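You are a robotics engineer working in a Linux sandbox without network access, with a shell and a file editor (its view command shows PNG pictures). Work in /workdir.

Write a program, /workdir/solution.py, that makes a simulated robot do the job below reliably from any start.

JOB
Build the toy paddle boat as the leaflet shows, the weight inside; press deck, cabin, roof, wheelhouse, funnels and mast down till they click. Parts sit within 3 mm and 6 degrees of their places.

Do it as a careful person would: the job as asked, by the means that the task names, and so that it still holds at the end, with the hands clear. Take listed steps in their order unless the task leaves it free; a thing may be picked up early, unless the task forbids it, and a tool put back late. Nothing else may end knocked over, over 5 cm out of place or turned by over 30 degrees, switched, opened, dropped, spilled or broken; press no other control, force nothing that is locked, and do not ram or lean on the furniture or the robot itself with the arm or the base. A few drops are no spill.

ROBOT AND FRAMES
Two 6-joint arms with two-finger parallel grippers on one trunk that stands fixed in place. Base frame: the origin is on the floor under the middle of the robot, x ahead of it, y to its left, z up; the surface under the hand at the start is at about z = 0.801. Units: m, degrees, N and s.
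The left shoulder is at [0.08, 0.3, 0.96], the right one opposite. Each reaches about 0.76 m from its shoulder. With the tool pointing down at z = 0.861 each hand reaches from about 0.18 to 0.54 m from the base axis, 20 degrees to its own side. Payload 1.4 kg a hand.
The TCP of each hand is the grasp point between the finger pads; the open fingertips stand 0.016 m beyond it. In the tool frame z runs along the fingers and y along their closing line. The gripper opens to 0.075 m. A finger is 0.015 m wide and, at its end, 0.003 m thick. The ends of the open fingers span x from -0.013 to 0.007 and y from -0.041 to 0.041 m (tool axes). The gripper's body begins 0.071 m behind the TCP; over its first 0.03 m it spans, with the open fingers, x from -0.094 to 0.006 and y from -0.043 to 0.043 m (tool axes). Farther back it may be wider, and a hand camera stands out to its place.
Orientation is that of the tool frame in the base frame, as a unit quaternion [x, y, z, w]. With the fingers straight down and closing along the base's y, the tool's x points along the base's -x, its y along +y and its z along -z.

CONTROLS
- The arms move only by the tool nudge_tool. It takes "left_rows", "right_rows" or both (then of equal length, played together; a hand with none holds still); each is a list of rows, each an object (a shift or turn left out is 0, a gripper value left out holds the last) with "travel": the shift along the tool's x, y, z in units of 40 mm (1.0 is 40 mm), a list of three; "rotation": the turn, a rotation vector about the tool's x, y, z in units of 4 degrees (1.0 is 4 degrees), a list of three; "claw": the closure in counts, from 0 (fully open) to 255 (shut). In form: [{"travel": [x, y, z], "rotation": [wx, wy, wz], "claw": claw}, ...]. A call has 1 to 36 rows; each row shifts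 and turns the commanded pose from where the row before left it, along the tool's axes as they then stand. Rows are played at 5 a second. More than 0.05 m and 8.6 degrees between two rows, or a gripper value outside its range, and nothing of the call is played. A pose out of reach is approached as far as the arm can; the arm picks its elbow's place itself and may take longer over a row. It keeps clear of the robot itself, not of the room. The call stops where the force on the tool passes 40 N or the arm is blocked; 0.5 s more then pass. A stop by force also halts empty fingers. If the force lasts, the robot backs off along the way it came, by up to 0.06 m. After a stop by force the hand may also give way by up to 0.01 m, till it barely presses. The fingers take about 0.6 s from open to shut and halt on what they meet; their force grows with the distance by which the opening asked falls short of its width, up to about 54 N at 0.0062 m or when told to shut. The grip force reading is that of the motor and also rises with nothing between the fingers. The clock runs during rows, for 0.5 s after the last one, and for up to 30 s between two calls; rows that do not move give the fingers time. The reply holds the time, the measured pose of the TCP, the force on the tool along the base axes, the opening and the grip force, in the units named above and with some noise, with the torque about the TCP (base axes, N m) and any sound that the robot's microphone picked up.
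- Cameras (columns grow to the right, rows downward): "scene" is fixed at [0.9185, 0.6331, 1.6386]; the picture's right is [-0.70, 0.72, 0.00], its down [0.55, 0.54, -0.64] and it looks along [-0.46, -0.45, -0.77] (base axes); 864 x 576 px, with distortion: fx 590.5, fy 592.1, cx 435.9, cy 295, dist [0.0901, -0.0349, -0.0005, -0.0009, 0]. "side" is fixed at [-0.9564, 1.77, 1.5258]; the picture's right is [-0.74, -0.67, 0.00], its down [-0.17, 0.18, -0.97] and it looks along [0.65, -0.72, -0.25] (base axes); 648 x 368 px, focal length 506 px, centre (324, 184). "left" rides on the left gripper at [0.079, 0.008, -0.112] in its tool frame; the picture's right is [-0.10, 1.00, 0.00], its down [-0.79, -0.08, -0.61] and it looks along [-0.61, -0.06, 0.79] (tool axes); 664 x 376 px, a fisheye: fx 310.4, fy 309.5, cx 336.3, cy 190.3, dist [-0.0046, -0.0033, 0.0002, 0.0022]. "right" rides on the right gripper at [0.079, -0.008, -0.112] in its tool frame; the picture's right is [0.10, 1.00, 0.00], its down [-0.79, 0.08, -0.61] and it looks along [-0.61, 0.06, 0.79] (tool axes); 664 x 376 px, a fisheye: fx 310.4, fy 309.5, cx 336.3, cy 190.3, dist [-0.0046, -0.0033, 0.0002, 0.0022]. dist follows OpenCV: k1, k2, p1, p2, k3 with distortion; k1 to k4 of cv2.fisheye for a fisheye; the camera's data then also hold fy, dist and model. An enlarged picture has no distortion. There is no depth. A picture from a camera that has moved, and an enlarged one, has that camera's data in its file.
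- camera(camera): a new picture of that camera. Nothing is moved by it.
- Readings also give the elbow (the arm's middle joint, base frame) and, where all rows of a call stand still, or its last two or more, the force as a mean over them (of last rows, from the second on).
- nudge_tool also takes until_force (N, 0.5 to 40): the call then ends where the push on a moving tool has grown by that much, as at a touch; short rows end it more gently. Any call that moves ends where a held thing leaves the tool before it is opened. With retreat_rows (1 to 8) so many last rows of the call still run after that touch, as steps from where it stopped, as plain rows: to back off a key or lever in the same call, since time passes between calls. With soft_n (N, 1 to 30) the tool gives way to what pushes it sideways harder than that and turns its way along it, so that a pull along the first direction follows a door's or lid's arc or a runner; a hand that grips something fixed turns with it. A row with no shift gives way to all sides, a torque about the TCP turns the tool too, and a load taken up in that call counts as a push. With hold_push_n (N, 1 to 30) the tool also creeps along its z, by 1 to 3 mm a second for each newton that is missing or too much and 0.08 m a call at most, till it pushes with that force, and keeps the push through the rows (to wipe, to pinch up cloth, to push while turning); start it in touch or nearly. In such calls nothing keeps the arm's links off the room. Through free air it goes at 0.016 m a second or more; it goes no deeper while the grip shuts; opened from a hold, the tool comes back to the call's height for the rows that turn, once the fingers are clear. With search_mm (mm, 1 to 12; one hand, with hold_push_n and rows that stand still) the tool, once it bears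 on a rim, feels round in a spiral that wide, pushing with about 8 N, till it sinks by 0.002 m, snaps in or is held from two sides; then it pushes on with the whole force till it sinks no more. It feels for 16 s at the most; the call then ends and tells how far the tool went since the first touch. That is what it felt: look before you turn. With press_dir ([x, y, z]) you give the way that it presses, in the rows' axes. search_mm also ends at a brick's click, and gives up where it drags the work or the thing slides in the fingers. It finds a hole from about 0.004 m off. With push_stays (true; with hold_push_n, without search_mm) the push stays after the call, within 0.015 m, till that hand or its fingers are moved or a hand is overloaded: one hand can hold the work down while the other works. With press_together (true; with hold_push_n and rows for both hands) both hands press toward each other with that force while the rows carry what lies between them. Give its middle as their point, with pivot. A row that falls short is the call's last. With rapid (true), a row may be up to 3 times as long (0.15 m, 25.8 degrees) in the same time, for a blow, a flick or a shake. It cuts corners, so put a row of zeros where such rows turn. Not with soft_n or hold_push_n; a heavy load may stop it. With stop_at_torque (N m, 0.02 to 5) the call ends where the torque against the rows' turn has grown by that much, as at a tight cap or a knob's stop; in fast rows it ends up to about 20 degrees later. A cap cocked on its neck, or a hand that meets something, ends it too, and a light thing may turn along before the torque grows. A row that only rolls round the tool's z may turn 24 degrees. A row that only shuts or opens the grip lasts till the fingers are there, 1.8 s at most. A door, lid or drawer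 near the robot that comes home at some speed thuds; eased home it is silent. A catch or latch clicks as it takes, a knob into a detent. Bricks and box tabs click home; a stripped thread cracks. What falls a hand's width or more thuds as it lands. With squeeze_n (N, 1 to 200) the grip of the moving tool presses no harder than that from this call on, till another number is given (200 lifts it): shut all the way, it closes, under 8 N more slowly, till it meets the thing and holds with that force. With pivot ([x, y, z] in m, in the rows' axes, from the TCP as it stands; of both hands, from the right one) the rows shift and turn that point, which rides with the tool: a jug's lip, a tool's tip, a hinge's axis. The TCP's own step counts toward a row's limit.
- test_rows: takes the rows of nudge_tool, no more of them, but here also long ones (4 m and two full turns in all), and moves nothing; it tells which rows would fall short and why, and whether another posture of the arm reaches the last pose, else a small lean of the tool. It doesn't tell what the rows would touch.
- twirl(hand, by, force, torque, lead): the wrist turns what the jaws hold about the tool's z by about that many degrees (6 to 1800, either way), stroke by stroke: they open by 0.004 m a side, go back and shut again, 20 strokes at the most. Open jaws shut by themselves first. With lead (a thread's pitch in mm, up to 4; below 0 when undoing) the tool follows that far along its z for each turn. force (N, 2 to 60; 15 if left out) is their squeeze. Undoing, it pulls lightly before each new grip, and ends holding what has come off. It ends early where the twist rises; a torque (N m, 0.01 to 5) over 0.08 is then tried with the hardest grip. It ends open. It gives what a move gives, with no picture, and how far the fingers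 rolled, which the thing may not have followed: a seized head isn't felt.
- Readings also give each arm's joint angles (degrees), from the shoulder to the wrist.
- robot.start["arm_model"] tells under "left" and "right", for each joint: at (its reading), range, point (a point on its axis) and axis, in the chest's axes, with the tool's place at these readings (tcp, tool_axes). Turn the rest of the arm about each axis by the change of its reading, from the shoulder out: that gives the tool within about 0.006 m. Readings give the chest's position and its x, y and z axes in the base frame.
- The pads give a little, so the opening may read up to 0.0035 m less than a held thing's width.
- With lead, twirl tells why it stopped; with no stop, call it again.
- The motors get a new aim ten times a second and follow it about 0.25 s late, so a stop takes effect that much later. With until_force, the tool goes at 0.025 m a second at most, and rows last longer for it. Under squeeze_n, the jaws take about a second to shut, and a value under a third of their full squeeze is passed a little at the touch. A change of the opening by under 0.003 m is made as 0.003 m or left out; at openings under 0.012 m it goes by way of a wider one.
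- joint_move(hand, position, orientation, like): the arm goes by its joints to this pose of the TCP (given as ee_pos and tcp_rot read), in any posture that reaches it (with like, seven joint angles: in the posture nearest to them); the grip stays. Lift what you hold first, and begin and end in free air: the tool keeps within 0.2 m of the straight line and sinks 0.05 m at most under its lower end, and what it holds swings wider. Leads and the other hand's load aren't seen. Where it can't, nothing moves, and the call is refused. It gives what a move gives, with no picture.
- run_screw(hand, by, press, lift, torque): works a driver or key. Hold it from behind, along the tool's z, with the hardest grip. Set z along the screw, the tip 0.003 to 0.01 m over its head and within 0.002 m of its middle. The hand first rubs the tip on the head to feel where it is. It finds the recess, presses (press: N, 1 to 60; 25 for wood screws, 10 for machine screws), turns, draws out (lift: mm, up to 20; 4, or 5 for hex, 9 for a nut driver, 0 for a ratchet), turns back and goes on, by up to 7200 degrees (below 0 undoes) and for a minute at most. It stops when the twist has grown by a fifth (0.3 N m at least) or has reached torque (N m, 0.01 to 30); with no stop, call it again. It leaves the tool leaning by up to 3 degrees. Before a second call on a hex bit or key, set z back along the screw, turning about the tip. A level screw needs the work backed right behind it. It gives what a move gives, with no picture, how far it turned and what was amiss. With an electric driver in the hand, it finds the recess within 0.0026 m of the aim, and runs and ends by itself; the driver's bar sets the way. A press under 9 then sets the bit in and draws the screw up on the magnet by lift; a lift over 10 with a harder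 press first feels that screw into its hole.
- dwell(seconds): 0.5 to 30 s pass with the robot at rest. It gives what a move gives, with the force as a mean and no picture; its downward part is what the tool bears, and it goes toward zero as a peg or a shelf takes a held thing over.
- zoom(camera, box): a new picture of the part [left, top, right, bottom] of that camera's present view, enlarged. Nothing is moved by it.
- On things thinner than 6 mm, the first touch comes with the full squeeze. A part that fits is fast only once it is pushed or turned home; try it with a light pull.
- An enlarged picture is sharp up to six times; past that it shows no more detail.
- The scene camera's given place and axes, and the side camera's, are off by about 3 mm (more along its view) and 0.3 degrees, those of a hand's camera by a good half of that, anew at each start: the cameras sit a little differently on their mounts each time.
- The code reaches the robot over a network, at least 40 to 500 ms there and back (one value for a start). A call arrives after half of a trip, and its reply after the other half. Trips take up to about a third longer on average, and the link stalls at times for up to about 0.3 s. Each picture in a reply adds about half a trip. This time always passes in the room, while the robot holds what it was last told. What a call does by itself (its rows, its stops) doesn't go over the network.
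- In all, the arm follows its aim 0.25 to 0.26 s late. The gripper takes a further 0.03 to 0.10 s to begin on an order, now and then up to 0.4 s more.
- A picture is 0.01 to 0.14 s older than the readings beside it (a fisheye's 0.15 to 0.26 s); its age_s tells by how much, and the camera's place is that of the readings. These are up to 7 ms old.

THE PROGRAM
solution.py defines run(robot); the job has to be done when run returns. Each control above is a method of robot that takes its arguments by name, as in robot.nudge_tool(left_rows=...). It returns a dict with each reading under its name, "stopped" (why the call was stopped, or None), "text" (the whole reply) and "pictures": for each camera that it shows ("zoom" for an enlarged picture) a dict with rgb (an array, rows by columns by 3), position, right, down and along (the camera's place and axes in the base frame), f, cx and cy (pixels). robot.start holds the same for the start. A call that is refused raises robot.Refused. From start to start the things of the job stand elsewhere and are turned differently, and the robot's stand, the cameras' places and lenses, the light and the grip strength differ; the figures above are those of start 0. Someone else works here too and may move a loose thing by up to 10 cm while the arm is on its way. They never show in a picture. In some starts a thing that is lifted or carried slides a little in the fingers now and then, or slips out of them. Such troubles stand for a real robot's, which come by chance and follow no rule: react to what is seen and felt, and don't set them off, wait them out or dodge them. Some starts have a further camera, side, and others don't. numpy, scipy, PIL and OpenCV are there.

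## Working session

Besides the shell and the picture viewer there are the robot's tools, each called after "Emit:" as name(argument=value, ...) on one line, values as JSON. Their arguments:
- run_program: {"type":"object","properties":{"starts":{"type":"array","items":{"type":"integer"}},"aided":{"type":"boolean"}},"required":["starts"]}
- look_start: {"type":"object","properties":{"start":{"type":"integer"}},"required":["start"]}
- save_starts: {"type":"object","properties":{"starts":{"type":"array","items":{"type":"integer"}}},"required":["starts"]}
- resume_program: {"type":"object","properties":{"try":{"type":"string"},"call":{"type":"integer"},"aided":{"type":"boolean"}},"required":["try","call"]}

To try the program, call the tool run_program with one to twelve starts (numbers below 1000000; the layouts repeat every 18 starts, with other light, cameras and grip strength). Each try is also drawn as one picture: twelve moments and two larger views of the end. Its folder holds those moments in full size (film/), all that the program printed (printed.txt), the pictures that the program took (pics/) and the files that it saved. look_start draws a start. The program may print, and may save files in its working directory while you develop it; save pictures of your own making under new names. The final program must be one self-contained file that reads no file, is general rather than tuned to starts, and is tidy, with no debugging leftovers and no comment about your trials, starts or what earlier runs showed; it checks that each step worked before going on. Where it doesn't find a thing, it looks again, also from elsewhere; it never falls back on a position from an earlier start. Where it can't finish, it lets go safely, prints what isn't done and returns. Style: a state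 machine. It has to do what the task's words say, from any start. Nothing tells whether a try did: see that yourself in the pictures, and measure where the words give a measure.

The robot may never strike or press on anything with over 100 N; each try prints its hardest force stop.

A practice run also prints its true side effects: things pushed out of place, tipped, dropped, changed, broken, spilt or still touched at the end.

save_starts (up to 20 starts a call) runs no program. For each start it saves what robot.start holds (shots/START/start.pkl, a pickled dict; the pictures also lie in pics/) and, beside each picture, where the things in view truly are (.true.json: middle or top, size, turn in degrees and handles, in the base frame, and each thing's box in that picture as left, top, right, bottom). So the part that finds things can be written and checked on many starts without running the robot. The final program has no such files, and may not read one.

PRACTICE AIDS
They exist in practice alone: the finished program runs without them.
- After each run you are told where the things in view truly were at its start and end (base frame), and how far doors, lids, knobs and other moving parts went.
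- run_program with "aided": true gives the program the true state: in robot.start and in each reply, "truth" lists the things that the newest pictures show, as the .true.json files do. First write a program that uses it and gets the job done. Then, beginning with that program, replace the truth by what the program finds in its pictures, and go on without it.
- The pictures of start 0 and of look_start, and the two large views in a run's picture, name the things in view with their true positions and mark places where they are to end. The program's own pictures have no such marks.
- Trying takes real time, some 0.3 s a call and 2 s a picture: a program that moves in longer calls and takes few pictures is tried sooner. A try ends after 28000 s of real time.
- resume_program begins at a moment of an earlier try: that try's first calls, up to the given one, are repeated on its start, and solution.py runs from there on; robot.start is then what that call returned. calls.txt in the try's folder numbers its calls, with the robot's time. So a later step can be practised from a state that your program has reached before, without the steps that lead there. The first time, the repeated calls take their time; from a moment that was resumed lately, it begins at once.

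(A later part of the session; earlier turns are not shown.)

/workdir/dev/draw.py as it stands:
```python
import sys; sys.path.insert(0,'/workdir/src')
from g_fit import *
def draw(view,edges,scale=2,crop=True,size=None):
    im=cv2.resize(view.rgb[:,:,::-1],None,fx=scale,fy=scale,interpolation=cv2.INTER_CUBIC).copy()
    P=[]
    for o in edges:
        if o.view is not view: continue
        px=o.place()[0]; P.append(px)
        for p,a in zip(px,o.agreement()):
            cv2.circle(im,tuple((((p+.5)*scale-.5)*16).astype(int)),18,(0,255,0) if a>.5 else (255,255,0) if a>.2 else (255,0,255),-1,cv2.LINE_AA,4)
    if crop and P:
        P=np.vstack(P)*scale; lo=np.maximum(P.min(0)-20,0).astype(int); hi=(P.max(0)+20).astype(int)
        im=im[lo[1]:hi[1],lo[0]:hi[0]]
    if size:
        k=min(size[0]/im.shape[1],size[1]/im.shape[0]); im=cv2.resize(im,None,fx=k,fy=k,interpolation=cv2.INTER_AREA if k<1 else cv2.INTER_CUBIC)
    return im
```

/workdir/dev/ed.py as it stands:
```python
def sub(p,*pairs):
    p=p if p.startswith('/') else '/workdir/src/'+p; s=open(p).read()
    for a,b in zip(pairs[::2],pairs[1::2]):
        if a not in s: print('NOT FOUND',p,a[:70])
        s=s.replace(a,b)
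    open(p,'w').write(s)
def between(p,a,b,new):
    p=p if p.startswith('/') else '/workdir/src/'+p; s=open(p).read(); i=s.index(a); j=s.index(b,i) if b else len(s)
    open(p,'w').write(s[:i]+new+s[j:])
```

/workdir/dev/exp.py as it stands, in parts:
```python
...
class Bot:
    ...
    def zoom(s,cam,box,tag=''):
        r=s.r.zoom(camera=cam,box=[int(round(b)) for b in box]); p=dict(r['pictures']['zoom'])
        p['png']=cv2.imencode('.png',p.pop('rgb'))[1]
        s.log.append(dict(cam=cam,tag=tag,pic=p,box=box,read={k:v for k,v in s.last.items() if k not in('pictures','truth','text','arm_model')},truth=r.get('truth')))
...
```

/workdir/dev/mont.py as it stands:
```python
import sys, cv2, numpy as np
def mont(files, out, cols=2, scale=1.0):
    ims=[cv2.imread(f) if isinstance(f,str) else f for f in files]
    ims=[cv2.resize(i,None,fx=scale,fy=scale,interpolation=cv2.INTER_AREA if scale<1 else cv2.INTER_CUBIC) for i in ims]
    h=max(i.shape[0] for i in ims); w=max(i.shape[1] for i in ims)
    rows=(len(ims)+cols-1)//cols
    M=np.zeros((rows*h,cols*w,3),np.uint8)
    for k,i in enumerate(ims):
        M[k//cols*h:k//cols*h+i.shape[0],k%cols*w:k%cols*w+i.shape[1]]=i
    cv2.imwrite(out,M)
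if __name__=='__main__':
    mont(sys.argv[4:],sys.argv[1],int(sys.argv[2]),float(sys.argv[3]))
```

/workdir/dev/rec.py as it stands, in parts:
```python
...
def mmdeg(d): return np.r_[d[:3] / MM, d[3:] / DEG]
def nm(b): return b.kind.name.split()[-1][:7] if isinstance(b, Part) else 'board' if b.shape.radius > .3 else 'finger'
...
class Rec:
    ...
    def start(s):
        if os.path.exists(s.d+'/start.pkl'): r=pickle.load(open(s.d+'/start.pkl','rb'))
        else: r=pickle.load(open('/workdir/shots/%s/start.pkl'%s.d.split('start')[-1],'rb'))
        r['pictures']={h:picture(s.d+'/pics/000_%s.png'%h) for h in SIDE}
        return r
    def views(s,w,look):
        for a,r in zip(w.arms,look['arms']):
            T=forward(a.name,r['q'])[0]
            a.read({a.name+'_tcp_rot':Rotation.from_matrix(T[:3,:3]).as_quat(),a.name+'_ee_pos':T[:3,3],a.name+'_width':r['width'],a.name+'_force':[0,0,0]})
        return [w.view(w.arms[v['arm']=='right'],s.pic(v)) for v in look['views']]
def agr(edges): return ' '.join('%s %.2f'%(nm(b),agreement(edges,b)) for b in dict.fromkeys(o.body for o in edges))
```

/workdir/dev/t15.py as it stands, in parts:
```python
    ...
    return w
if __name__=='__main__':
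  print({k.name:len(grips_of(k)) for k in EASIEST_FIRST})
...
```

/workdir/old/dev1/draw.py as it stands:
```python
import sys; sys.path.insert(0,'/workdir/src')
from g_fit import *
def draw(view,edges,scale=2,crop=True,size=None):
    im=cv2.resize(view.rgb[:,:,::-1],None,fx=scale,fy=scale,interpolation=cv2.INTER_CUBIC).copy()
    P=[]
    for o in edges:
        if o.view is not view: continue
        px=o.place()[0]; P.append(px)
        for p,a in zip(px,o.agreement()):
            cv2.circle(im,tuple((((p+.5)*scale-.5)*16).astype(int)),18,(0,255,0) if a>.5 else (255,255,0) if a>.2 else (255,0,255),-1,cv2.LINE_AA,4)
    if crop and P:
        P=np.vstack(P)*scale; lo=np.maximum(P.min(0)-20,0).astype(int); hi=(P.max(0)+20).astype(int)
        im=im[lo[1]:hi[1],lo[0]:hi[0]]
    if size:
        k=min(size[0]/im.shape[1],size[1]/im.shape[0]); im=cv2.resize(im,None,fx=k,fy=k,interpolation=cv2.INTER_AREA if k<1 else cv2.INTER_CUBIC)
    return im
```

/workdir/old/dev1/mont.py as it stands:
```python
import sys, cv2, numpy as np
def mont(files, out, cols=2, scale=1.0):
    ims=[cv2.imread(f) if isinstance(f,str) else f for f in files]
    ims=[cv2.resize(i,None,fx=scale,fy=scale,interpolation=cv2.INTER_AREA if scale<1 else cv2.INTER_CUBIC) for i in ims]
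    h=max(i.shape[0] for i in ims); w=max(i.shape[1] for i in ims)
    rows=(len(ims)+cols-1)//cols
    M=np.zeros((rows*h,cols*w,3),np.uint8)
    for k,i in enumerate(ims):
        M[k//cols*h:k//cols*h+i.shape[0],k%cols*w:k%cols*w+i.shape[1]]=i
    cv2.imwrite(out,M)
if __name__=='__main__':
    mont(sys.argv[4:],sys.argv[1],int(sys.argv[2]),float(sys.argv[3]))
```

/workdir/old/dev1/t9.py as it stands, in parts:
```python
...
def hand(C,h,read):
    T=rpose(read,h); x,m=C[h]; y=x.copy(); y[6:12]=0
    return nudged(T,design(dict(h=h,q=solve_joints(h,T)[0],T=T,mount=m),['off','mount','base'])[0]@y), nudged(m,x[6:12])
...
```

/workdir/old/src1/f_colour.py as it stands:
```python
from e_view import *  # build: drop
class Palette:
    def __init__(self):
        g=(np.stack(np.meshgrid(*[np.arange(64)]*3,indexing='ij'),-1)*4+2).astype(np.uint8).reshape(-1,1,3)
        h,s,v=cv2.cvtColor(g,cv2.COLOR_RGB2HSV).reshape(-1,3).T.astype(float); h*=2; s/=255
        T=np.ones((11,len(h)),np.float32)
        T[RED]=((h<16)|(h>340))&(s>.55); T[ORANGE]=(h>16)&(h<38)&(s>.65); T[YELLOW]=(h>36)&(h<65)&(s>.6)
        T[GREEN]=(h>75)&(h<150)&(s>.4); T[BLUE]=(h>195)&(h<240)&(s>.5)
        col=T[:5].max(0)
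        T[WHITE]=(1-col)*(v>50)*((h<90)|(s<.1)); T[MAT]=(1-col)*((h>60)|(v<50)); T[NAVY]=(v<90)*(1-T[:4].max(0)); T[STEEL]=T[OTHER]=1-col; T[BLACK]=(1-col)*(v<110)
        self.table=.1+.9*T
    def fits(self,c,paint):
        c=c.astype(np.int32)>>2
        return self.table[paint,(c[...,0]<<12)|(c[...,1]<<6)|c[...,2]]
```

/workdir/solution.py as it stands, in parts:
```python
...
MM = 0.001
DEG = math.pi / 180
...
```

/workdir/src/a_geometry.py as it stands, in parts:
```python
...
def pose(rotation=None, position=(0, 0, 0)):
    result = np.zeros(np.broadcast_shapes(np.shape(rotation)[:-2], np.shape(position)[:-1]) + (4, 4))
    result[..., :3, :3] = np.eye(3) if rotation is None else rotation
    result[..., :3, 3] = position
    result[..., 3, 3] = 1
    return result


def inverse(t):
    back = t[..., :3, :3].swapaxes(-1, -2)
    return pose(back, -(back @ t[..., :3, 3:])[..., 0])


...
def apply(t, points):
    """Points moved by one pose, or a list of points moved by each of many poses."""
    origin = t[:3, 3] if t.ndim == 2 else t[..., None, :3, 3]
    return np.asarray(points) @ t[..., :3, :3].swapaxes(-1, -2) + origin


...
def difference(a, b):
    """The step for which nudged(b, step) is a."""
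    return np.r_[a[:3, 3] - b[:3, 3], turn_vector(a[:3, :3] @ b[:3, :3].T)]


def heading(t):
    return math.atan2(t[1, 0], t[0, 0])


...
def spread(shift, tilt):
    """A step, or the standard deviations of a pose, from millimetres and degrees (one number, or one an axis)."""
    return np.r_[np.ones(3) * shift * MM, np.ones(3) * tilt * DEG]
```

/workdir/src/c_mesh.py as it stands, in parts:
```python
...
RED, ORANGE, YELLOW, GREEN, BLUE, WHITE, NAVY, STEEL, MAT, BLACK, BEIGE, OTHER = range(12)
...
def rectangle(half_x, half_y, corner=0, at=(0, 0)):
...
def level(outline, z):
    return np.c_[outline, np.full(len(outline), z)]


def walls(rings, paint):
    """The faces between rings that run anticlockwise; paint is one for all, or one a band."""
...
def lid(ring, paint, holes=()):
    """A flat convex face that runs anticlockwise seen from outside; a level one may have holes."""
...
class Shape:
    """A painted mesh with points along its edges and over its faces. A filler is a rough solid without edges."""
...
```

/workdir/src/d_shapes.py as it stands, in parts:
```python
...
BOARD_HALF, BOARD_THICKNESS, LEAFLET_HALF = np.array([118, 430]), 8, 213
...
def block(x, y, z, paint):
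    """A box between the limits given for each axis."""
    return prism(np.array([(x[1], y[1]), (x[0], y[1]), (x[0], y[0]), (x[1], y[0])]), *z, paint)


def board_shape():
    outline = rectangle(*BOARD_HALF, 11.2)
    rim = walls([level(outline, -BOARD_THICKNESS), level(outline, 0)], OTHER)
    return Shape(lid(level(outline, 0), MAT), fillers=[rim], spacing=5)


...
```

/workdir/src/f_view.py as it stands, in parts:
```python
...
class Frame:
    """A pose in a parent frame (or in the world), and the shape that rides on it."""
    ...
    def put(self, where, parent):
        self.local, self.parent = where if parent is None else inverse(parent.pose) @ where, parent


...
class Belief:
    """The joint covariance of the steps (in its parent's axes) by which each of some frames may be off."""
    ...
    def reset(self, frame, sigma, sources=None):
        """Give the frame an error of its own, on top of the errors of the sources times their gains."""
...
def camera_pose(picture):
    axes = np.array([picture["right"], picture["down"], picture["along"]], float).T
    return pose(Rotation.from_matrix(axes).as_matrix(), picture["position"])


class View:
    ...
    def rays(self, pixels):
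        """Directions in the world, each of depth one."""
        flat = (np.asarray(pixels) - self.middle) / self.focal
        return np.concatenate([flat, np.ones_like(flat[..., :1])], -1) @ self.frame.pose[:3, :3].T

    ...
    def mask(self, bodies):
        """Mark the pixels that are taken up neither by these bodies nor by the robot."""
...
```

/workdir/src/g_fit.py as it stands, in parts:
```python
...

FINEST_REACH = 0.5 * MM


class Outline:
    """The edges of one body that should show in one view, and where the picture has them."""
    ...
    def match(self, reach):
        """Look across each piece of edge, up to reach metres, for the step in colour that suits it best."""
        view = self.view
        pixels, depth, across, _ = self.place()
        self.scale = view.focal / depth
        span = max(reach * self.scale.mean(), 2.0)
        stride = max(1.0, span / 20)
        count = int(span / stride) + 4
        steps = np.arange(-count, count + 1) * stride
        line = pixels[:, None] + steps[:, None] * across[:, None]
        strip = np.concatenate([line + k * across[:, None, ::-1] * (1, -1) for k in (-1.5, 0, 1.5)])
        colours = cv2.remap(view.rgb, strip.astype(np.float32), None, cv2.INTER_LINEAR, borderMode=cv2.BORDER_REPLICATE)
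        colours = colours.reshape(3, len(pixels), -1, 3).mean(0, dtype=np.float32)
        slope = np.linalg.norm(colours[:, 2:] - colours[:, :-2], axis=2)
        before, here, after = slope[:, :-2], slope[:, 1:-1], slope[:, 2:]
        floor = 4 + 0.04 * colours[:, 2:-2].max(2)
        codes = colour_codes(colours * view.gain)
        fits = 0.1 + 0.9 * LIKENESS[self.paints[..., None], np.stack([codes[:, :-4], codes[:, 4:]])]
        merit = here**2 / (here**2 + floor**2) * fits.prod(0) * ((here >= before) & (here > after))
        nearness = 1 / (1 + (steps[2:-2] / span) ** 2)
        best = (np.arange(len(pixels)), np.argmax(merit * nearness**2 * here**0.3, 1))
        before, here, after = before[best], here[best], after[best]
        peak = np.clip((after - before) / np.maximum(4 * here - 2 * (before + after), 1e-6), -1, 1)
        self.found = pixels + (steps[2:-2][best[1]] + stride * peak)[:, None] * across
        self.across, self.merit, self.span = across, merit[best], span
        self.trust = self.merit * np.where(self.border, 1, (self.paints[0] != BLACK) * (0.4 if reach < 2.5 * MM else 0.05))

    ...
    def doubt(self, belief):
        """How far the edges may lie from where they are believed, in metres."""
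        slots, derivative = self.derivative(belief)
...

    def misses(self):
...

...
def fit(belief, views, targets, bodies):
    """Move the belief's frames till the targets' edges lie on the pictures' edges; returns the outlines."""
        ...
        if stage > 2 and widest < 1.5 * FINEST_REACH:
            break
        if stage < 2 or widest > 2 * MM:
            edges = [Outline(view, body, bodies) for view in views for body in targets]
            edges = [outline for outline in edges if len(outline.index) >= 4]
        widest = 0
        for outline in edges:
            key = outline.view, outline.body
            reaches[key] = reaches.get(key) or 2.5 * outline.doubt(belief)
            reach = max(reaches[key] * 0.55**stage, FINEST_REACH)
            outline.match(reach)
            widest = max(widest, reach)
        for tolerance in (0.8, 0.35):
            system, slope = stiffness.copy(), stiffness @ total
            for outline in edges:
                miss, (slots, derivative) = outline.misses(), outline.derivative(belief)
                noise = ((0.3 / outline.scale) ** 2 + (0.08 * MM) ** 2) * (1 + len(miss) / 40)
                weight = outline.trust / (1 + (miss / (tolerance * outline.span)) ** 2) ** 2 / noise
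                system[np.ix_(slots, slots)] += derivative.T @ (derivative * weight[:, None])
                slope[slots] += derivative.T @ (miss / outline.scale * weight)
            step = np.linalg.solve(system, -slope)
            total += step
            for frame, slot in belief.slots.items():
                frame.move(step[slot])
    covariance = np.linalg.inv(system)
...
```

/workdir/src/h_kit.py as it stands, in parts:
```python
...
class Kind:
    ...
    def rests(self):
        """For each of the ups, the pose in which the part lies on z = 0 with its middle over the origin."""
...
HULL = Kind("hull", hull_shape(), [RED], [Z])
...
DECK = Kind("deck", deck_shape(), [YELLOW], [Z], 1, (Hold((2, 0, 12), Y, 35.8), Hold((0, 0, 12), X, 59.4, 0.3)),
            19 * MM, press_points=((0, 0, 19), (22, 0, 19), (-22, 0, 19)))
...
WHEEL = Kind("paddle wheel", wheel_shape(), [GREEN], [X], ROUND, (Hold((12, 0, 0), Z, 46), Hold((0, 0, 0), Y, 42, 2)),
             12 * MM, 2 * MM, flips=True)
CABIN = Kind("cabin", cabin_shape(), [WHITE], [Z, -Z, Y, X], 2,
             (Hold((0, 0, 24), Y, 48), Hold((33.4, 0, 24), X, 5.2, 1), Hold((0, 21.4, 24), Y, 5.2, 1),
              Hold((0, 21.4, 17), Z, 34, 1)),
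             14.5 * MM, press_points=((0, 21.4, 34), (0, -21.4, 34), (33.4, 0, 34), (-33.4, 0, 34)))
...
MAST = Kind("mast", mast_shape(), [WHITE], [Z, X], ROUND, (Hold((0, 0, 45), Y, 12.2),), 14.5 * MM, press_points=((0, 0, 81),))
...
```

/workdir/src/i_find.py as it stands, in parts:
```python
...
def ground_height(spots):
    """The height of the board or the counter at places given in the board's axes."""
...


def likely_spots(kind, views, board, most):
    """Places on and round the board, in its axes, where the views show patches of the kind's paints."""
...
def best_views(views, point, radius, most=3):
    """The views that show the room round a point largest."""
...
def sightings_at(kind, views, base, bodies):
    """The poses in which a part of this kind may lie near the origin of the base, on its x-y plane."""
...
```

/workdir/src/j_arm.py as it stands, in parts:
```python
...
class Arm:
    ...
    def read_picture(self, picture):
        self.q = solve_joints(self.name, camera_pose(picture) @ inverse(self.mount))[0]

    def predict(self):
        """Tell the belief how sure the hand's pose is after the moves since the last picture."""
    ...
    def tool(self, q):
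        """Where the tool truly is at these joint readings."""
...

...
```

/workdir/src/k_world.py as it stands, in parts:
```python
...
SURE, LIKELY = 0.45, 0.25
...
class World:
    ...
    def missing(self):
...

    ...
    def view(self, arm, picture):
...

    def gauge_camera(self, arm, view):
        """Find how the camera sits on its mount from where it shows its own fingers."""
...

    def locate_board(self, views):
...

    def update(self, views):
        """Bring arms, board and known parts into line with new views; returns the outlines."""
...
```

View /workdir/v/a.png

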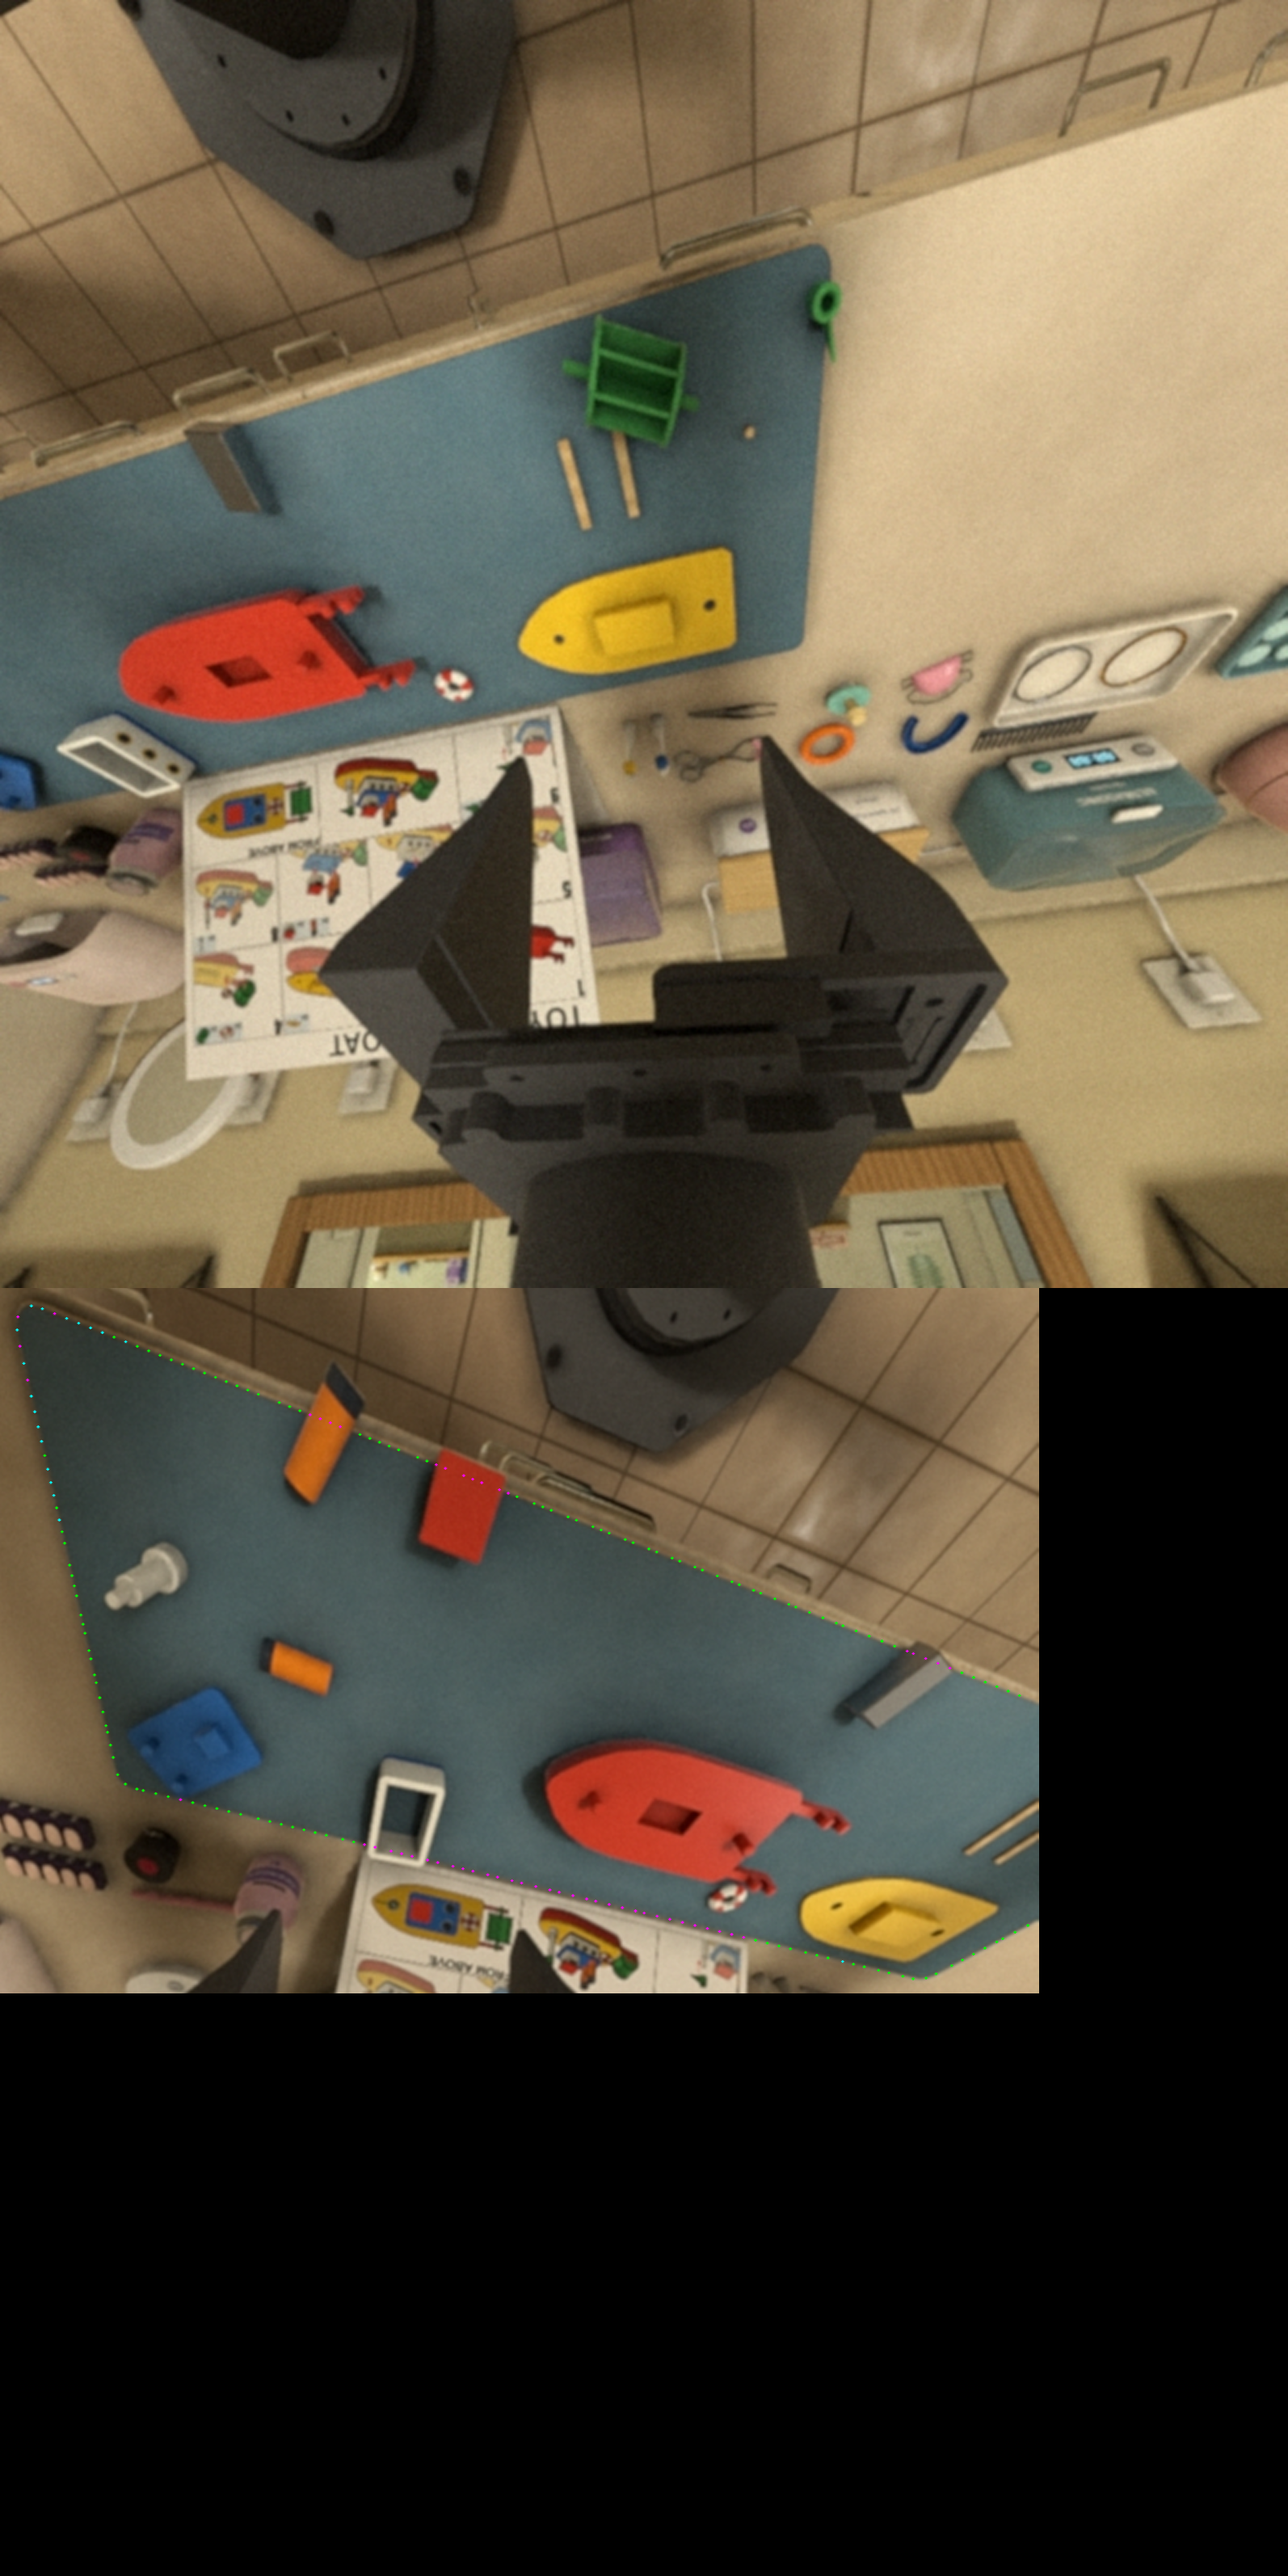

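```bash
cd /workdir/dev && python - <<'EOF'
from ed import *
sub('g_fit.py','FINEST_REACH = 0.5 * MM\n','FINEST_REACH = 0.5 * MM\nP = dict(gamma=1.0)\n',
"        slope = np.linalg.norm(colours[:, 2:] - colours[:, :-2], axis=2)\n","        slope = np.linalg.norm(colours[:, 2:] - colours[:, :-2], axis=2)\n")
sub('j_arm.py',"camera_pose(picture) @ inverse(self.mount))[0]\n","camera_pose(picture) @ inverse(self.mount))[0]\n        self.hand.local = self.tool(self.q)\n")
EOF
cat > t18.py <<'EOF'
from rec import *
# mean profile across strong straight edges (finger against bright ground)
for s in (3,4,12):
  R=Rec(10,s); w=World(R.start())
  for l,arm in zip(R.looks[:2],w.arms):
    v=R.views(w,l)[0]; E=fit(w.belief,[v],arm.fingers,[]); Pf=[]
    for o in E:
        k=o.border&(o.merit>.5); t=np.arange(-5,5.1,1)
        line=o.found[k][:,None]+t[:,None]*o.across[k][:,None]
        c=cv2.remap(v.rgb.astype(np.float32),line.astype(np.float32),None,cv2.INTER_CUBIC)[...,1]
        for p in c:
            if p[0]>p[-1]: p=p[::-1]
            if p[-1]>2.5*p[0]: Pf.append((p-p[0])/(p[-1]-p[0]))
    print(s,arm.name,len(Pf),np.median(Pf,0), v.gain)
EOF
timeout 100 python t18.py
```

```text
3 left 89 [ 0.    0.    0.01  0.01 -0.09  0.51  1.14  1.    1.    1.    1.  ] [1.04 1.06 1.1 ]
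3 right 91 [ 0.    0.    0.01 -0.    0.04  0.52  1.01  1.04  1.    1.    1.  ] [1.36 1.35 1.37]
4 left 75 [ 0.    0.    0.    0.   -0.05  0.5   1.11  1.01  1.    1.    1.  ] [1.21 1.18 1.21]
4 right 58 [ 0.    0.    0.   -0.01  0.13  0.5   0.86  1.01  1.01  1.    1.  ] [1.1  1.11 1.1 ]
12 left 99 [0.   0.   0.   0.   0.13 0.5  0.87 1.01 1.01 1.   1.  ] [0.87 0.86 0.86]
12 right 74 [ 0.    0.    0.   -0.01  0.11  0.5   0.89  1.02  1.01  1.    1.  ] [1.03 1.02 1.02]
```

```bash
cd /workdir/dev && python - <<'EOF'
from ed import *
sub('g_fit.py','FINEST_REACH = 0.5 * MM\nP = dict(gamma=1.0)\n','FINEST_REACH, LEAST_FIRST_REACH = 0.5 * MM, 4 * MM\n',
'reaches.get(key) or 2.5 * outline.doubt(belief)','reaches.get(key) or max(2.5 * outline.doubt(belief), LEAST_FIRST_REACH)',
'noise = ((0.3 / outline.scale) ** 2 + (0.08 * MM) ** 2) * (1 + len(miss) / 40)','noise = ((0.3 / outline.scale) ** 2 + (0.1 * MM) ** 2) * (1 + len(miss) / 12)')
EOF
cat > t18.py <<'EOF'
from rec import *
ims=[]
for s in (3,4,12):
  R=Rec(10,s); w=World(R.start()); V=[]; b=Belief()
  last=R.looks[min(7,len(R.looks)-1)]; w.board.local=last['board']; B=[w.board]
  for p,r in zip(w.parts,last['parts']):
    if r[1] is not None and p.kind in (HULL,DECK,WHEEL,CABIN,MAST): p.put(r[1],w.board); p.local[2,3]=p.kind.rests[0][2,3]; b.reset(p,spread([4,4,.05],[.3,.3,3])); B.append(p)
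  for l in R.looks[2:7]:
    for v,r in zip(R.views(w,l),l['views']):
        v.frame=Frame(last['board']@inverse(l['board'])@r['pose']); v.blockers=[]; b.reset(v.frame,spread(3,.4)); V.append(v)
  C=b.covariance.copy()
  for _ in range(3): b.covariance=C.copy(); E=fit(b,V,B,B)
  print(s,agr(E))
  for o in E:
    if o.body is w.board:
        P=w.board.shape.edge_points[o.index]/MM; tb=inverse(w.board.pose); d=o.view.rays(o.found)@tb[:3,:3].T; e=apply(tb,o.view.eye); F=(e-d*e[2]/d[:,2:])/MM
        ok=o.merit>.4; f=lambda k,a: '%6.1f'%np.median(F[k&ok,a]) if (k&ok).sum()>3 else '     -'
        print(' near',*[f((P[:,0]<-117)&(abs(P[:,1]-y)<100),0) for y in(-320,-105,105,320)],' far',*[f((P[:,0]>117)&(abs(P[:,1]-y)<100),0) for y in(-320,-105,105,320)],' ends',f(P[:,1]<-429,1),f(P[:,1]>429,1))
EOF
timeout 100 python t18.py; python - <<'EOF'
import cv2,glob
from mont import mont
ims=[]
for s,n,box in((12,5,(300,420,560,560)),(12,7,(200,420,460,560)),(3,5,(250,450,510,590)),(4,7,(200,400,460,540))):
    f=sorted(glob.glob(f'/workdir/runs/010_start{s}/pics/*zoom.png'))[n-1]; ims.append(cv2.imread(f)[box[1]:box[3],box[0]:box[2]])
mont(ims,'/workdir/v/a.png',2,2)
EOF
```

```text
3 board 0.62 hull 0.74 deck 0.72 wheel 0.74
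 near      - -118.0 -118.0 -118.0  far  115.2      -  120.3  117.8  ends      -  430.0
 near -118.0 -118.0 -117.9      -  far  117.6  120.4  120.3  116.8  ends -430.0  429.4
 near      -      - -118.0      -  far      -  116.3  117.9  118.0  ends      -      -
 near      -      -      - -118.0  far      -      -  117.5  117.9  ends      -  430.0
 near      - -118.0      -      -  far  118.0  118.1  117.9      -  ends      -      -
 near -118.0      -      -      -  far  118.0      -      -      -  ends -430.0      -
4 board 0.62 hull 0.59 deck 0.68 wheel 0.70 cabin 0.54 mast 0.60
 near      - -117.9 -117.9 -118.0  far  117.0  120.7  121.0  117.8  ends -428.9  429.9
 near -118.0 -117.9 -118.0 -117.9  far  116.7  119.7  119.4  116.0  ends -430.0  429.6
 near      - -117.8 -118.0      -  far      -  117.7  117.8  118.0  ends -429.1      -
 near      -      -      - -118.0  far      -      -  119.4  117.9  ends      -  430.0
 near      - -118.0      -      -  far  117.9  118.0  117.9  117.7  ends      -      -
 near -118.0      -      -      -  far  117.9  118.0      -      -  ends -430.0      -
12 board 0.59 hull 0.48 deck 0.47 wheel 0.75 cabin 0.53 mast 0.76
 near      - -118.0 -117.9 -117.9  far  116.4      -      -  117.3  ends      -  430.1
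 near -118.0 -117.9 -117.9      -  far  117.6      -      -  116.2  ends -430.1  429.4
 near      - -117.8 -118.0      -  far      -  117.8  117.8  118.0  ends -427.7      -
 near      -      -      - -118.0  far      -      -  118.0  117.8  ends      -  430.0
 near      - -118.0      -      -  far  118.0  117.9  117.9      -  ends      -      -
 near -118.0      -      -      -  far  117.9      -      -      -  ends -430.0      -
```

View /workdir/v/a.png

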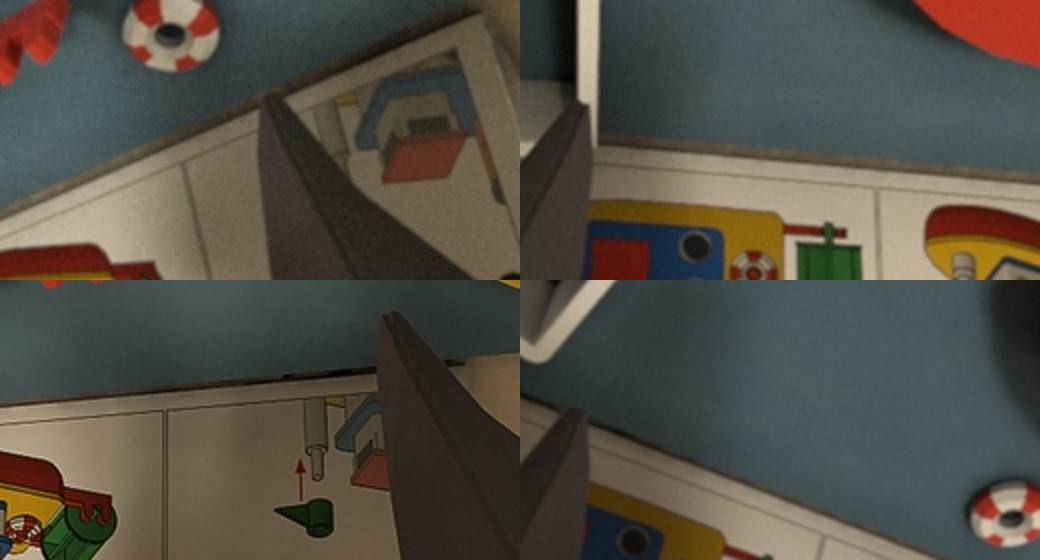

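```bash
cd /workdir/dev && python - <<'EOF'
from ed import *
between('d_shapes.py','def board_shape','def fittings_shape','''def board_shape():
    """Where the leaflet's foot runs beside the mat's edge, the two are hard to tell apart: a filler hides that stretch."""
    outline = rectangle(*BOARD_HALF, 11.2)
    rim = walls([level(outline, -BOARD_THICKNESS), level(outline, 0)], OTHER)
    foot = block((115, 125), (-LEAFLET_HALF, LEAFLET_HALF), (0, 2), OTHER)
    return Shape(lid(level(outline, 0), MAT), fillers=[rim, foot], spacing=5)


''')
EOF
timeout 100 python t18.py | grep -v near
cat > t19.py <<'EOF'
# replay surveys
from rec import *
from truth import *
import k_world
def replay(R,verbose=False):
    w=World(R.start()); L=R.looks; Q={}
    def spot(parts,least):
        for p in parts:
            s=w.spot(p,w.album,least)
            if s: Q[p]=s.quality
    for l,a in zip(L,w.arms): w.gauge_camera(a,R.views(w,l)[0])
    V=R.views(w,L[2]); w.locate_board(V); E=w.update(V); spot(w.missing[:5],SURE)
    for l in L[3:7]:
        E=w.update(R.views(w,l))
        if verbose: print(agr(E))
    spot(w.missing,SURE); spot(w.missing,LIKELY)
    return w,Q
if __name__=='__main__':
  for d in sys.argv[1:]:
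    t=time.time(); R=Rec(d); w,Q=replay(R,True)
    print(d[-8:],w.board.pose[:3,3]/MM,' '.join('%s %.2f'%(nm(p),Q.get(p,0)) for p in w.parts),'%.0fs'%(time.time()-t))
    for p in w.missing:
        B=[w.board,w.fittings,*w.known]
        for v in w.album: v.mask(B[1:])
        for sp in likely_spots(p.kind,w.album,w.board,5):
            near=best_views(w.album,apply(w.board.pose,sp),p.shape.radius)
            S=sightings_at(p.kind,near,w.board.pose@pose(position=np.r_[sp[:2],ground_height(sp)]),B)
            print('   ',nm(p),sp/MM,[w.album.index(v) for v in near],np.array([s.quality for s in S]))
EOF
timeout 200 python t19.py ../runs/010_start*
```

```text
3 board 0.73 hull 0.72 deck 0.72 wheel 0.75
4 board 0.67 hull 0.60 deck 0.68 wheel 0.69 cabin 0.54 mast 0.60
12 board 0.63 hull 0.51 deck 0.46 wheel 0.76 cabin 0.54 mast 0.76
board 0.12
board 0.32 wheel 0.11
board 0.65
board 0.43
_start12 [402.33 -64.01 809.04] hull 0.40 weight 0.30 deck 0.00 ring 0.00 wheel 0.50 cabin 0.00 roof 0.39 wheelho 0.00 funnel 0.37 funnel 0.29 mast 0.65 flag 0.41 22s
    deck [ 57.  289.    9.5] [3, 0, 1] [0.17 0.13 0.23 0.16]
    cabin [ 102. -197.   17.] [5, 4, 1] [0.11 0.07 0.06 0.11 0.08]
    cabin [  36. -197.   17.] [4, 5, 2] [0.42 0.1  0.03 0.41 0.11]
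    cabin [-81. 505.  17.] [0] [0.06 0.06 0.03 0.03 0.02 0.02 0.02]
    cabin [-111.   61.   17.] [2, 1, 0] []
    cabin [ 78. 115.  17.] [2, 4, 0] [0.03]
    wheelho [-105. -215.   15.] [1, 4] [0.2  0.2  0.34 0.17]
    wheelho [ 198. -413.   15.] [5, 1] [0.1  0.03 0.05 0.06]
    wheelho [ 72. 115.  15.] [2, 4, 0] []
    wheelho [165. 538.  15.] [0, 1] [0.07 0.07 0.11 0.07]
    wheelho [  39. -209.   15.] [4, 5, 2] [0.03 0.02]
    ring [ 198. -413.    5.] [5, 1] [0.03]
    ring [66. 37.  5.] [2, 0, 4] []
    ring [ 168. -542.    5.] [5, 1, 0] []
    ring [66. 61.  5.] [2, 4] [0.02]
    ring [-117. -200.    5.] [1] [0.01]
board 0.54
board 0.25
board 0.74
board 0.61
0_start3 [413.89 -45.77 805.82] hull 0.35 weight 0.28 deck 0.27 ring 0.00 wheel 0.27 cabin 0.00 roof 0.45 wheelho 0.39 funnel 0.41 funnel 0.27 mast 0.80 flag 0.60 17s
    cabin [  90. -179.   17.] [4, 5, 2] [0.13 0.12 0.1  0.06 0.12 0.07]
    cabin [-135. -128.   17.] [4, 1, 0] []
    cabin [195. 235.  17.] [0, 1] [0.07 0.07]
    cabin [111. -68.  17.] [4, 2, 1] [0.06 0.04 0.07 0.05]
    cabin [-99. 133.  17.] [2, 0] []
    ring [  21. -236.    5.] [0, 4] []
    ring [ 198. -407.    5.] [5, 1, 0] [0.06 0.1 ]
    ring [ 0. 85.  5.] [2] [0.03]
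    ring [168. 559.   5.] [3, 0, 1] []
    ring [ 168. -530.    5.] [1, 0, 5] []
board 0.49 deck 0.57 wheel 0.61
board 0.33 deck 0.48 wheel 0.65
board 0.73 deck 0.32
board 0.60
0_start4 [ 423.48 -106.19  815.43] hull 0.42 weight 0.58 deck 0.53 ring 0.00 wheel 0.60 cabin 0.56 roof 0.66 wheelho 0.31 funnel 0.00 funnel 0.00 mast 0.37 flag 0.78 13s
    funnel [ -42.   -404.      9.39] [5, 1] [0.34 0.15 0.28 0.11]
    funnel [ -78.   -338.      9.39] [5, 1, 2] [0.23 0.19]
    funnel [ -42.   -404.      9.39] [5, 1] [0.34 0.15 0.3  0.11]
    funnel [ -78.   -338.      9.39] [5, 1, 2] [0.23 0.15 0.2  0.13]
    ring [159. 559.   5.] [3, 0, 1] [0.04]
    ring [ 198. -401.    5.] [5, 1, 0] []
    ring [60. 49.  5.] [2, 1] []
    ring [ 171. -530.    5.] [1, 0] []
    ring [ 165. -452.    5.] [5, 1, 0] []
```

```bash
cd /workdir/dev && cat > t20.py <<'EOF'
from rec import *
ims=[]
for s in (3,12):
    R=Rec(10,s); w=World(R.start()); L=R.looks
    for l,a in zip(L,w.arms): w.gauge_camera(a,R.views(w,l)[0]); print(mmdeg(difference(a.camera.local,a.mount)),a.q/DEG)
    V=R.views(w,L[2]); w.locate_board(V); print([v['file'][-12:] for v in L[2]['views']],[v['arm'] for v in L[2]['views']], w.board.pose[:3,3]); E=w.update(V); print(agr(E),w.board.pose[:3,3]/MM,[len(o.index) for o in E])
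    ims+=[draw(v,E,1,False)[:420] for v in V]
mont(ims,'../v/a.png',2,.8)
EOF
timeout 100 python t20.py
```

```text
[-1.9   0.05  3.12 -0.04  0.01  0.03] [-7.82  8.15 72.17 84.77 -0.06 -0.06]
[ 0.4   0.71  0.71  0.04  0.02 -0.06] [ 7.86  8.3  72.06 84.98 -0.01  0.01]
['008_zoom.png', '009_zoom.png'] ['left', 'right'] [ 0.38 -0.02  0.81]
board 0.64 [407.08 -45.72 799.55] [165, 162]
[ 0.13  0.46  0.11 -0.04 -0.02  0.01] [-7.83  8.42 71.73 84.97  0.13 -0.01]
[ 1.29 -0.89  0.3  -0.07  0.05  0.12] [ 7.69  8.55 71.8  85.13 -0.01  0.12]
['008_zoom.png', '009_zoom.png'] ['left', 'right'] [ 0.41 -0.03  0.81]
board 0.57 [405.42 -64.   807.11] [164, 164]
```

View /workdir/v/a.png

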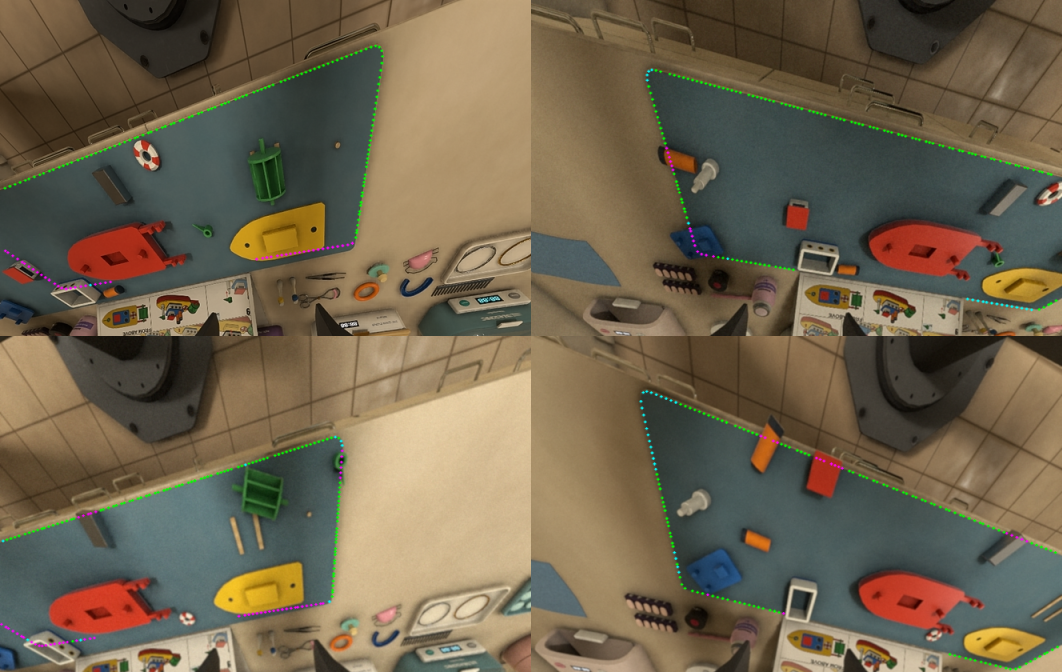

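```bash
cd /workdir/runs/010_start12/pics; cat 008_zoom.json; echo; cat 009_zoom.json; echo; cat 000_left.json; ls | head -30 | tr '\n' ' '
```

```text
{"position": [0.2625, 0.2803, 1.168], "right": [0.227, 0.9736, 0.0261], "down": [0.5865, -0.158, 0.7944], "along": [0.7774, -0.165, -0.6069], "f": 239.1, "cx": 332.6, "cy": 416.9, "age_s": 0.169}
{"position": [0.2635, -0.2812, 1.1679], "right": [-0.2318, 0.9724, -0.0257], "down": [0.5905, 0.1616, 0.7907], "along": [0.773, 0.168, -0.6117], "f": 239.1, "cx": 332.6, "cy": 416.9, "age_s": 0.199}
{"position": [0.319, 0.3087, 0.9971], "right": [0.0976, 0.9952, 0.0074], "down": [0.785, -0.0815, 0.6141], "along": [0.6118, -0.054, -0.7892], "f": 310.4, "cx": 336.3, "cy": 190.3, "fy": 309.5, "dist": [-0.0046, -0.0033, 0.0002, 0.0022], "model": "fisheye", "age_s": 0.153}000_left.json 000_left.png 000_right.json 000_right.png 000_scene.json 000_scene.png 000_side.json 000_side.png 003_zoom.json 003_zoom.png 007_zoom.json 007_zoom.png 008_zoom.json 008_zoom.png 009_zoom.json 009_zoom.png 012_zoom.json 012_zoom.png 014_zoom.json 014_zoom.png 017_zoom.json 017_zoom.png 019_zoom.json 019_zoom.png 024_zoom.json 024_zoom.png 026_zoom.json 026_zoom.png 033_zoom.json 033_zoom.png 
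```

```bash
cd /workdir/dev && cat > t20.py <<'EOF'
from rec import *
import g_fit
ims=[]
m=Outline.match
def match(o,r):
    m(o,r); print('  reach %.1f n %d'%(r/MM,len(o.index)),o.view.eye/MM,o.view.frame.pose[:3,2],np.percentile(abs(o.misses()),[50,80,95]))
for s in (12,):
    R=Rec(10,s); w=World(R.start()); L=R.looks
    for l,a in zip(L,w.arms): w.gauge_camera(a,R.views(w,l)[0])
    V=R.views(w,L[2]); w.locate_board(V); print(w.board.pose[:3,3]/MM,heading(w.board.pose)/DEG,[(v['f'],v['middle'],v['pose'][:3,3]/MM) for v in L[2]['views']]); Outline.match=match; E=w.update(V)
EOF
timeout 100 python t20.py
```

```text
[406.96 -29.33 810.  ] -1.1392650968355629 [(239.1, array([332.1, 416.4]), array([ 261.25,  288.9 , 1166.83])), (239.1, array([332.1, 416.4]), array([ 263.71, -290.87, 1168.39]))]
  reach 110.1 n 161 [ 262.47  280.77 1167.86] [ 0.78 -0.16 -0.61] [ 7.01 21.23 41.3 ]
  reach 111.4 n 166 [ 262.46 -282.24 1167.29] [ 0.77  0.17 -0.61] [ 3.3   6.47 42.12]
  reach 60.5 n 163 [ 257.15  304.99 1167.74] [ 0.81 -0.24 -0.53] [ 0.98  6.73 14.23]
  reach 61.3 n 165 [ 265.83 -307.67 1169.79] [ 0.78  0.15 -0.61] [ 0.51  1.54 35.18]
  reach 33.3 n 164 [ 261.32  305.83 1168.63] [ 0.78 -0.23 -0.59] [ 0.24  4.15 12.42]
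  reach 33.7 n 165 [ 262.02 -311.35 1168.81] [ 0.77  0.16 -0.62] [0.36 0.85 8.28]
  reach 18.3 n 164 [ 261.24  306.34 1171.19] [ 0.76 -0.23 -0.6 ] [ 0.23  2.58 12.65]
  reach 18.5 n 166 [ 261.87 -312.37 1167.61] [ 0.76  0.16 -0.62] [0.14 0.49 7.46]
  reach 10.1 n 163 [ 260.77  306.5  1170.91] [ 0.77 -0.23 -0.6 ] [0.23 2.   4.95]
  reach 10.2 n 166 [ 262.3  -312.3  1167.81] [ 0.77  0.16 -0.62] [0.12 0.33 6.06]
  reach 5.5 n 163 [ 260.22  305.63 1170.73] [ 0.77 -0.23 -0.59] [0.16 1.58 3.85]
  reach 5.6 n 165 [ 262.81 -311.   1168.  ] [ 0.77  0.16 -0.62] [0.12 0.3  1.06]
  reach 3.0 n 163 [ 259.47  304.28 1171.5 ] [ 0.77 -0.23 -0.59] [0.17 1.39 3.12]
  reach 3.1 n 166 [ 263.34 -309.19 1167.63] [ 0.77  0.16 -0.62] [0.13 0.29 1.1 ]
  reach 1.7 n 162 [ 258.49  302.16 1173.49] [ 0.78 -0.22 -0.59] [0.2  1.26 3.13]
  reach 1.7 n 164 [ 263.92 -306.51 1166.4 ] [ 0.76  0.16 -0.63] [0.12 0.25 1.18]
  reach 0.9 n 162 [ 257.92  300.46 1173.76] [ 0.78 -0.22 -0.59] [0.16 1.33 3.04]
  reach 0.9 n 164 [ 264.43 -304.3  1166.29] [ 0.76  0.15 -0.63] [0.11 0.25 1.1 ]
  reach 0.5 n 162 [ 257.71  299.17 1174.49] [ 0.78 -0.21 -0.59] [0.17 1.53 3.17]
  reach 0.5 n 164 [ 264.55 -302.73 1165.71] [ 0.76  0.15 -0.63] [0.1  0.24 1.06]
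```

```bash
cd /workdir/dev && python - <<'EOF'
from ed import *
sub('g_fit.py','noise = ((0.3 / outline.scale) ** 2 + (0.1 * MM) ** 2) * (1 + len(miss) / 12)','noise = ((0.15 * outline.span / outline.scale) ** 2 + (0.1 * MM) ** 2) * (1 + len(miss) / 20)')
EOF
timeout 100 python t20.py | awk 'NR%2==0' ; timeout 200 python t19.py ../runs/010_start* | grep -v "^    "
```

```text
  reach 110.2 n 162 [ 262.46  280.76 1167.86] [ 0.78 -0.16 -0.61] [ 7.03 20.92 41.26]
  reach 60.6 n 161 [ 260.74  283.01 1171.1 ] [ 0.79 -0.16 -0.59] [ 2.17  4.57 23.93]
  reach 33.3 n 159 [ 261.76  283.31 1169.44] [ 0.78 -0.16 -0.6 ] [ 0.88  1.86 12.19]
  reach 18.3 n 158 [ 262.73  283.41 1168.31] [ 0.78 -0.15 -0.61] [0.12 0.62 5.76]
  reach 10.1 n 157 [ 263.24  282.35 1167.67] [ 0.78 -0.14 -0.61] [0.09 0.31 2.1 ]
  reach 5.5 n 157 [ 263.31  281.42 1167.47] [ 0.78 -0.14 -0.61] [0.09 0.21 2.08]
  reach 3.0 n 158 [ 263.27  280.77 1167.36] [ 0.78 -0.14 -0.61] [0.07 0.16 1.97]
  reach 1.7 n 159 [ 263.26  280.45 1167.36] [ 0.78 -0.14 -0.61] [0.07 0.15 1.95]
  reach 0.9 n 159 [ 263.24  280.28 1167.36] [ 0.78 -0.14 -0.61] [0.08 0.15 1.94]
  reach 0.5 n 159 [ 263.28  280.31 1167.45] [ 0.78 -0.14 -0.61] [0.08 0.15 1.94]
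board 0.64 hull 0.49 deck 0.42 cabin 0.49 roof 0.71
board 0.68 hull 0.64 deck 0.37 wheel 0.72
board 0.62 hull 0.63 cabin 0.70
board 0.59 cabin 0.57 roof 0.54
_start12 [400.99 -41.8  815.81] hull 0.50 weight 0.51 deck 0.46 ring 0.00 wheel 0.68 cabin 0.50 roof 0.69 wheelho 0.00 funnel 0.43 funnel 0.32 mast 0.76 flag 0.35 10s
board 0.81 hull 0.66 deck 0.85 wheel 0.53 cabin 0.63
board 0.79 deck 0.78 wheel 0.76
board 0.71 hull 0.74 deck 0.83 cabin 0.62
board 0.69 cabin 0.74 roof 0.68
0_start3 [416.71 -21.19 811.85] hull 0.70 weight 0.27 deck 0.65 ring 0.58 wheel 0.72 cabin 0.52 roof 0.67 wheelho 0.45 funnel 0.50 funnel 0.47 mast 0.89 flag 0.92 9s
board 0.65 hull 0.56 deck 0.64 wheel 0.59 cabin 0.82 roof 0.71
board 0.72 hull 0.53 deck 0.64 wheel 0.77
board 0.68 hull 0.57 deck 0.49 cabin 0.54
board 0.53 cabin 0.57 roof 0.72
0_start4 [422.61 -95.28 815.59] hull 0.57 weight 0.57 deck 0.63 ring 0.00 wheel 0.63 cabin 0.58 roof 0.63 wheelho 0.43 funnel 0.36 funnel 0.30 mast 0.52 flag 0.84 8s
```

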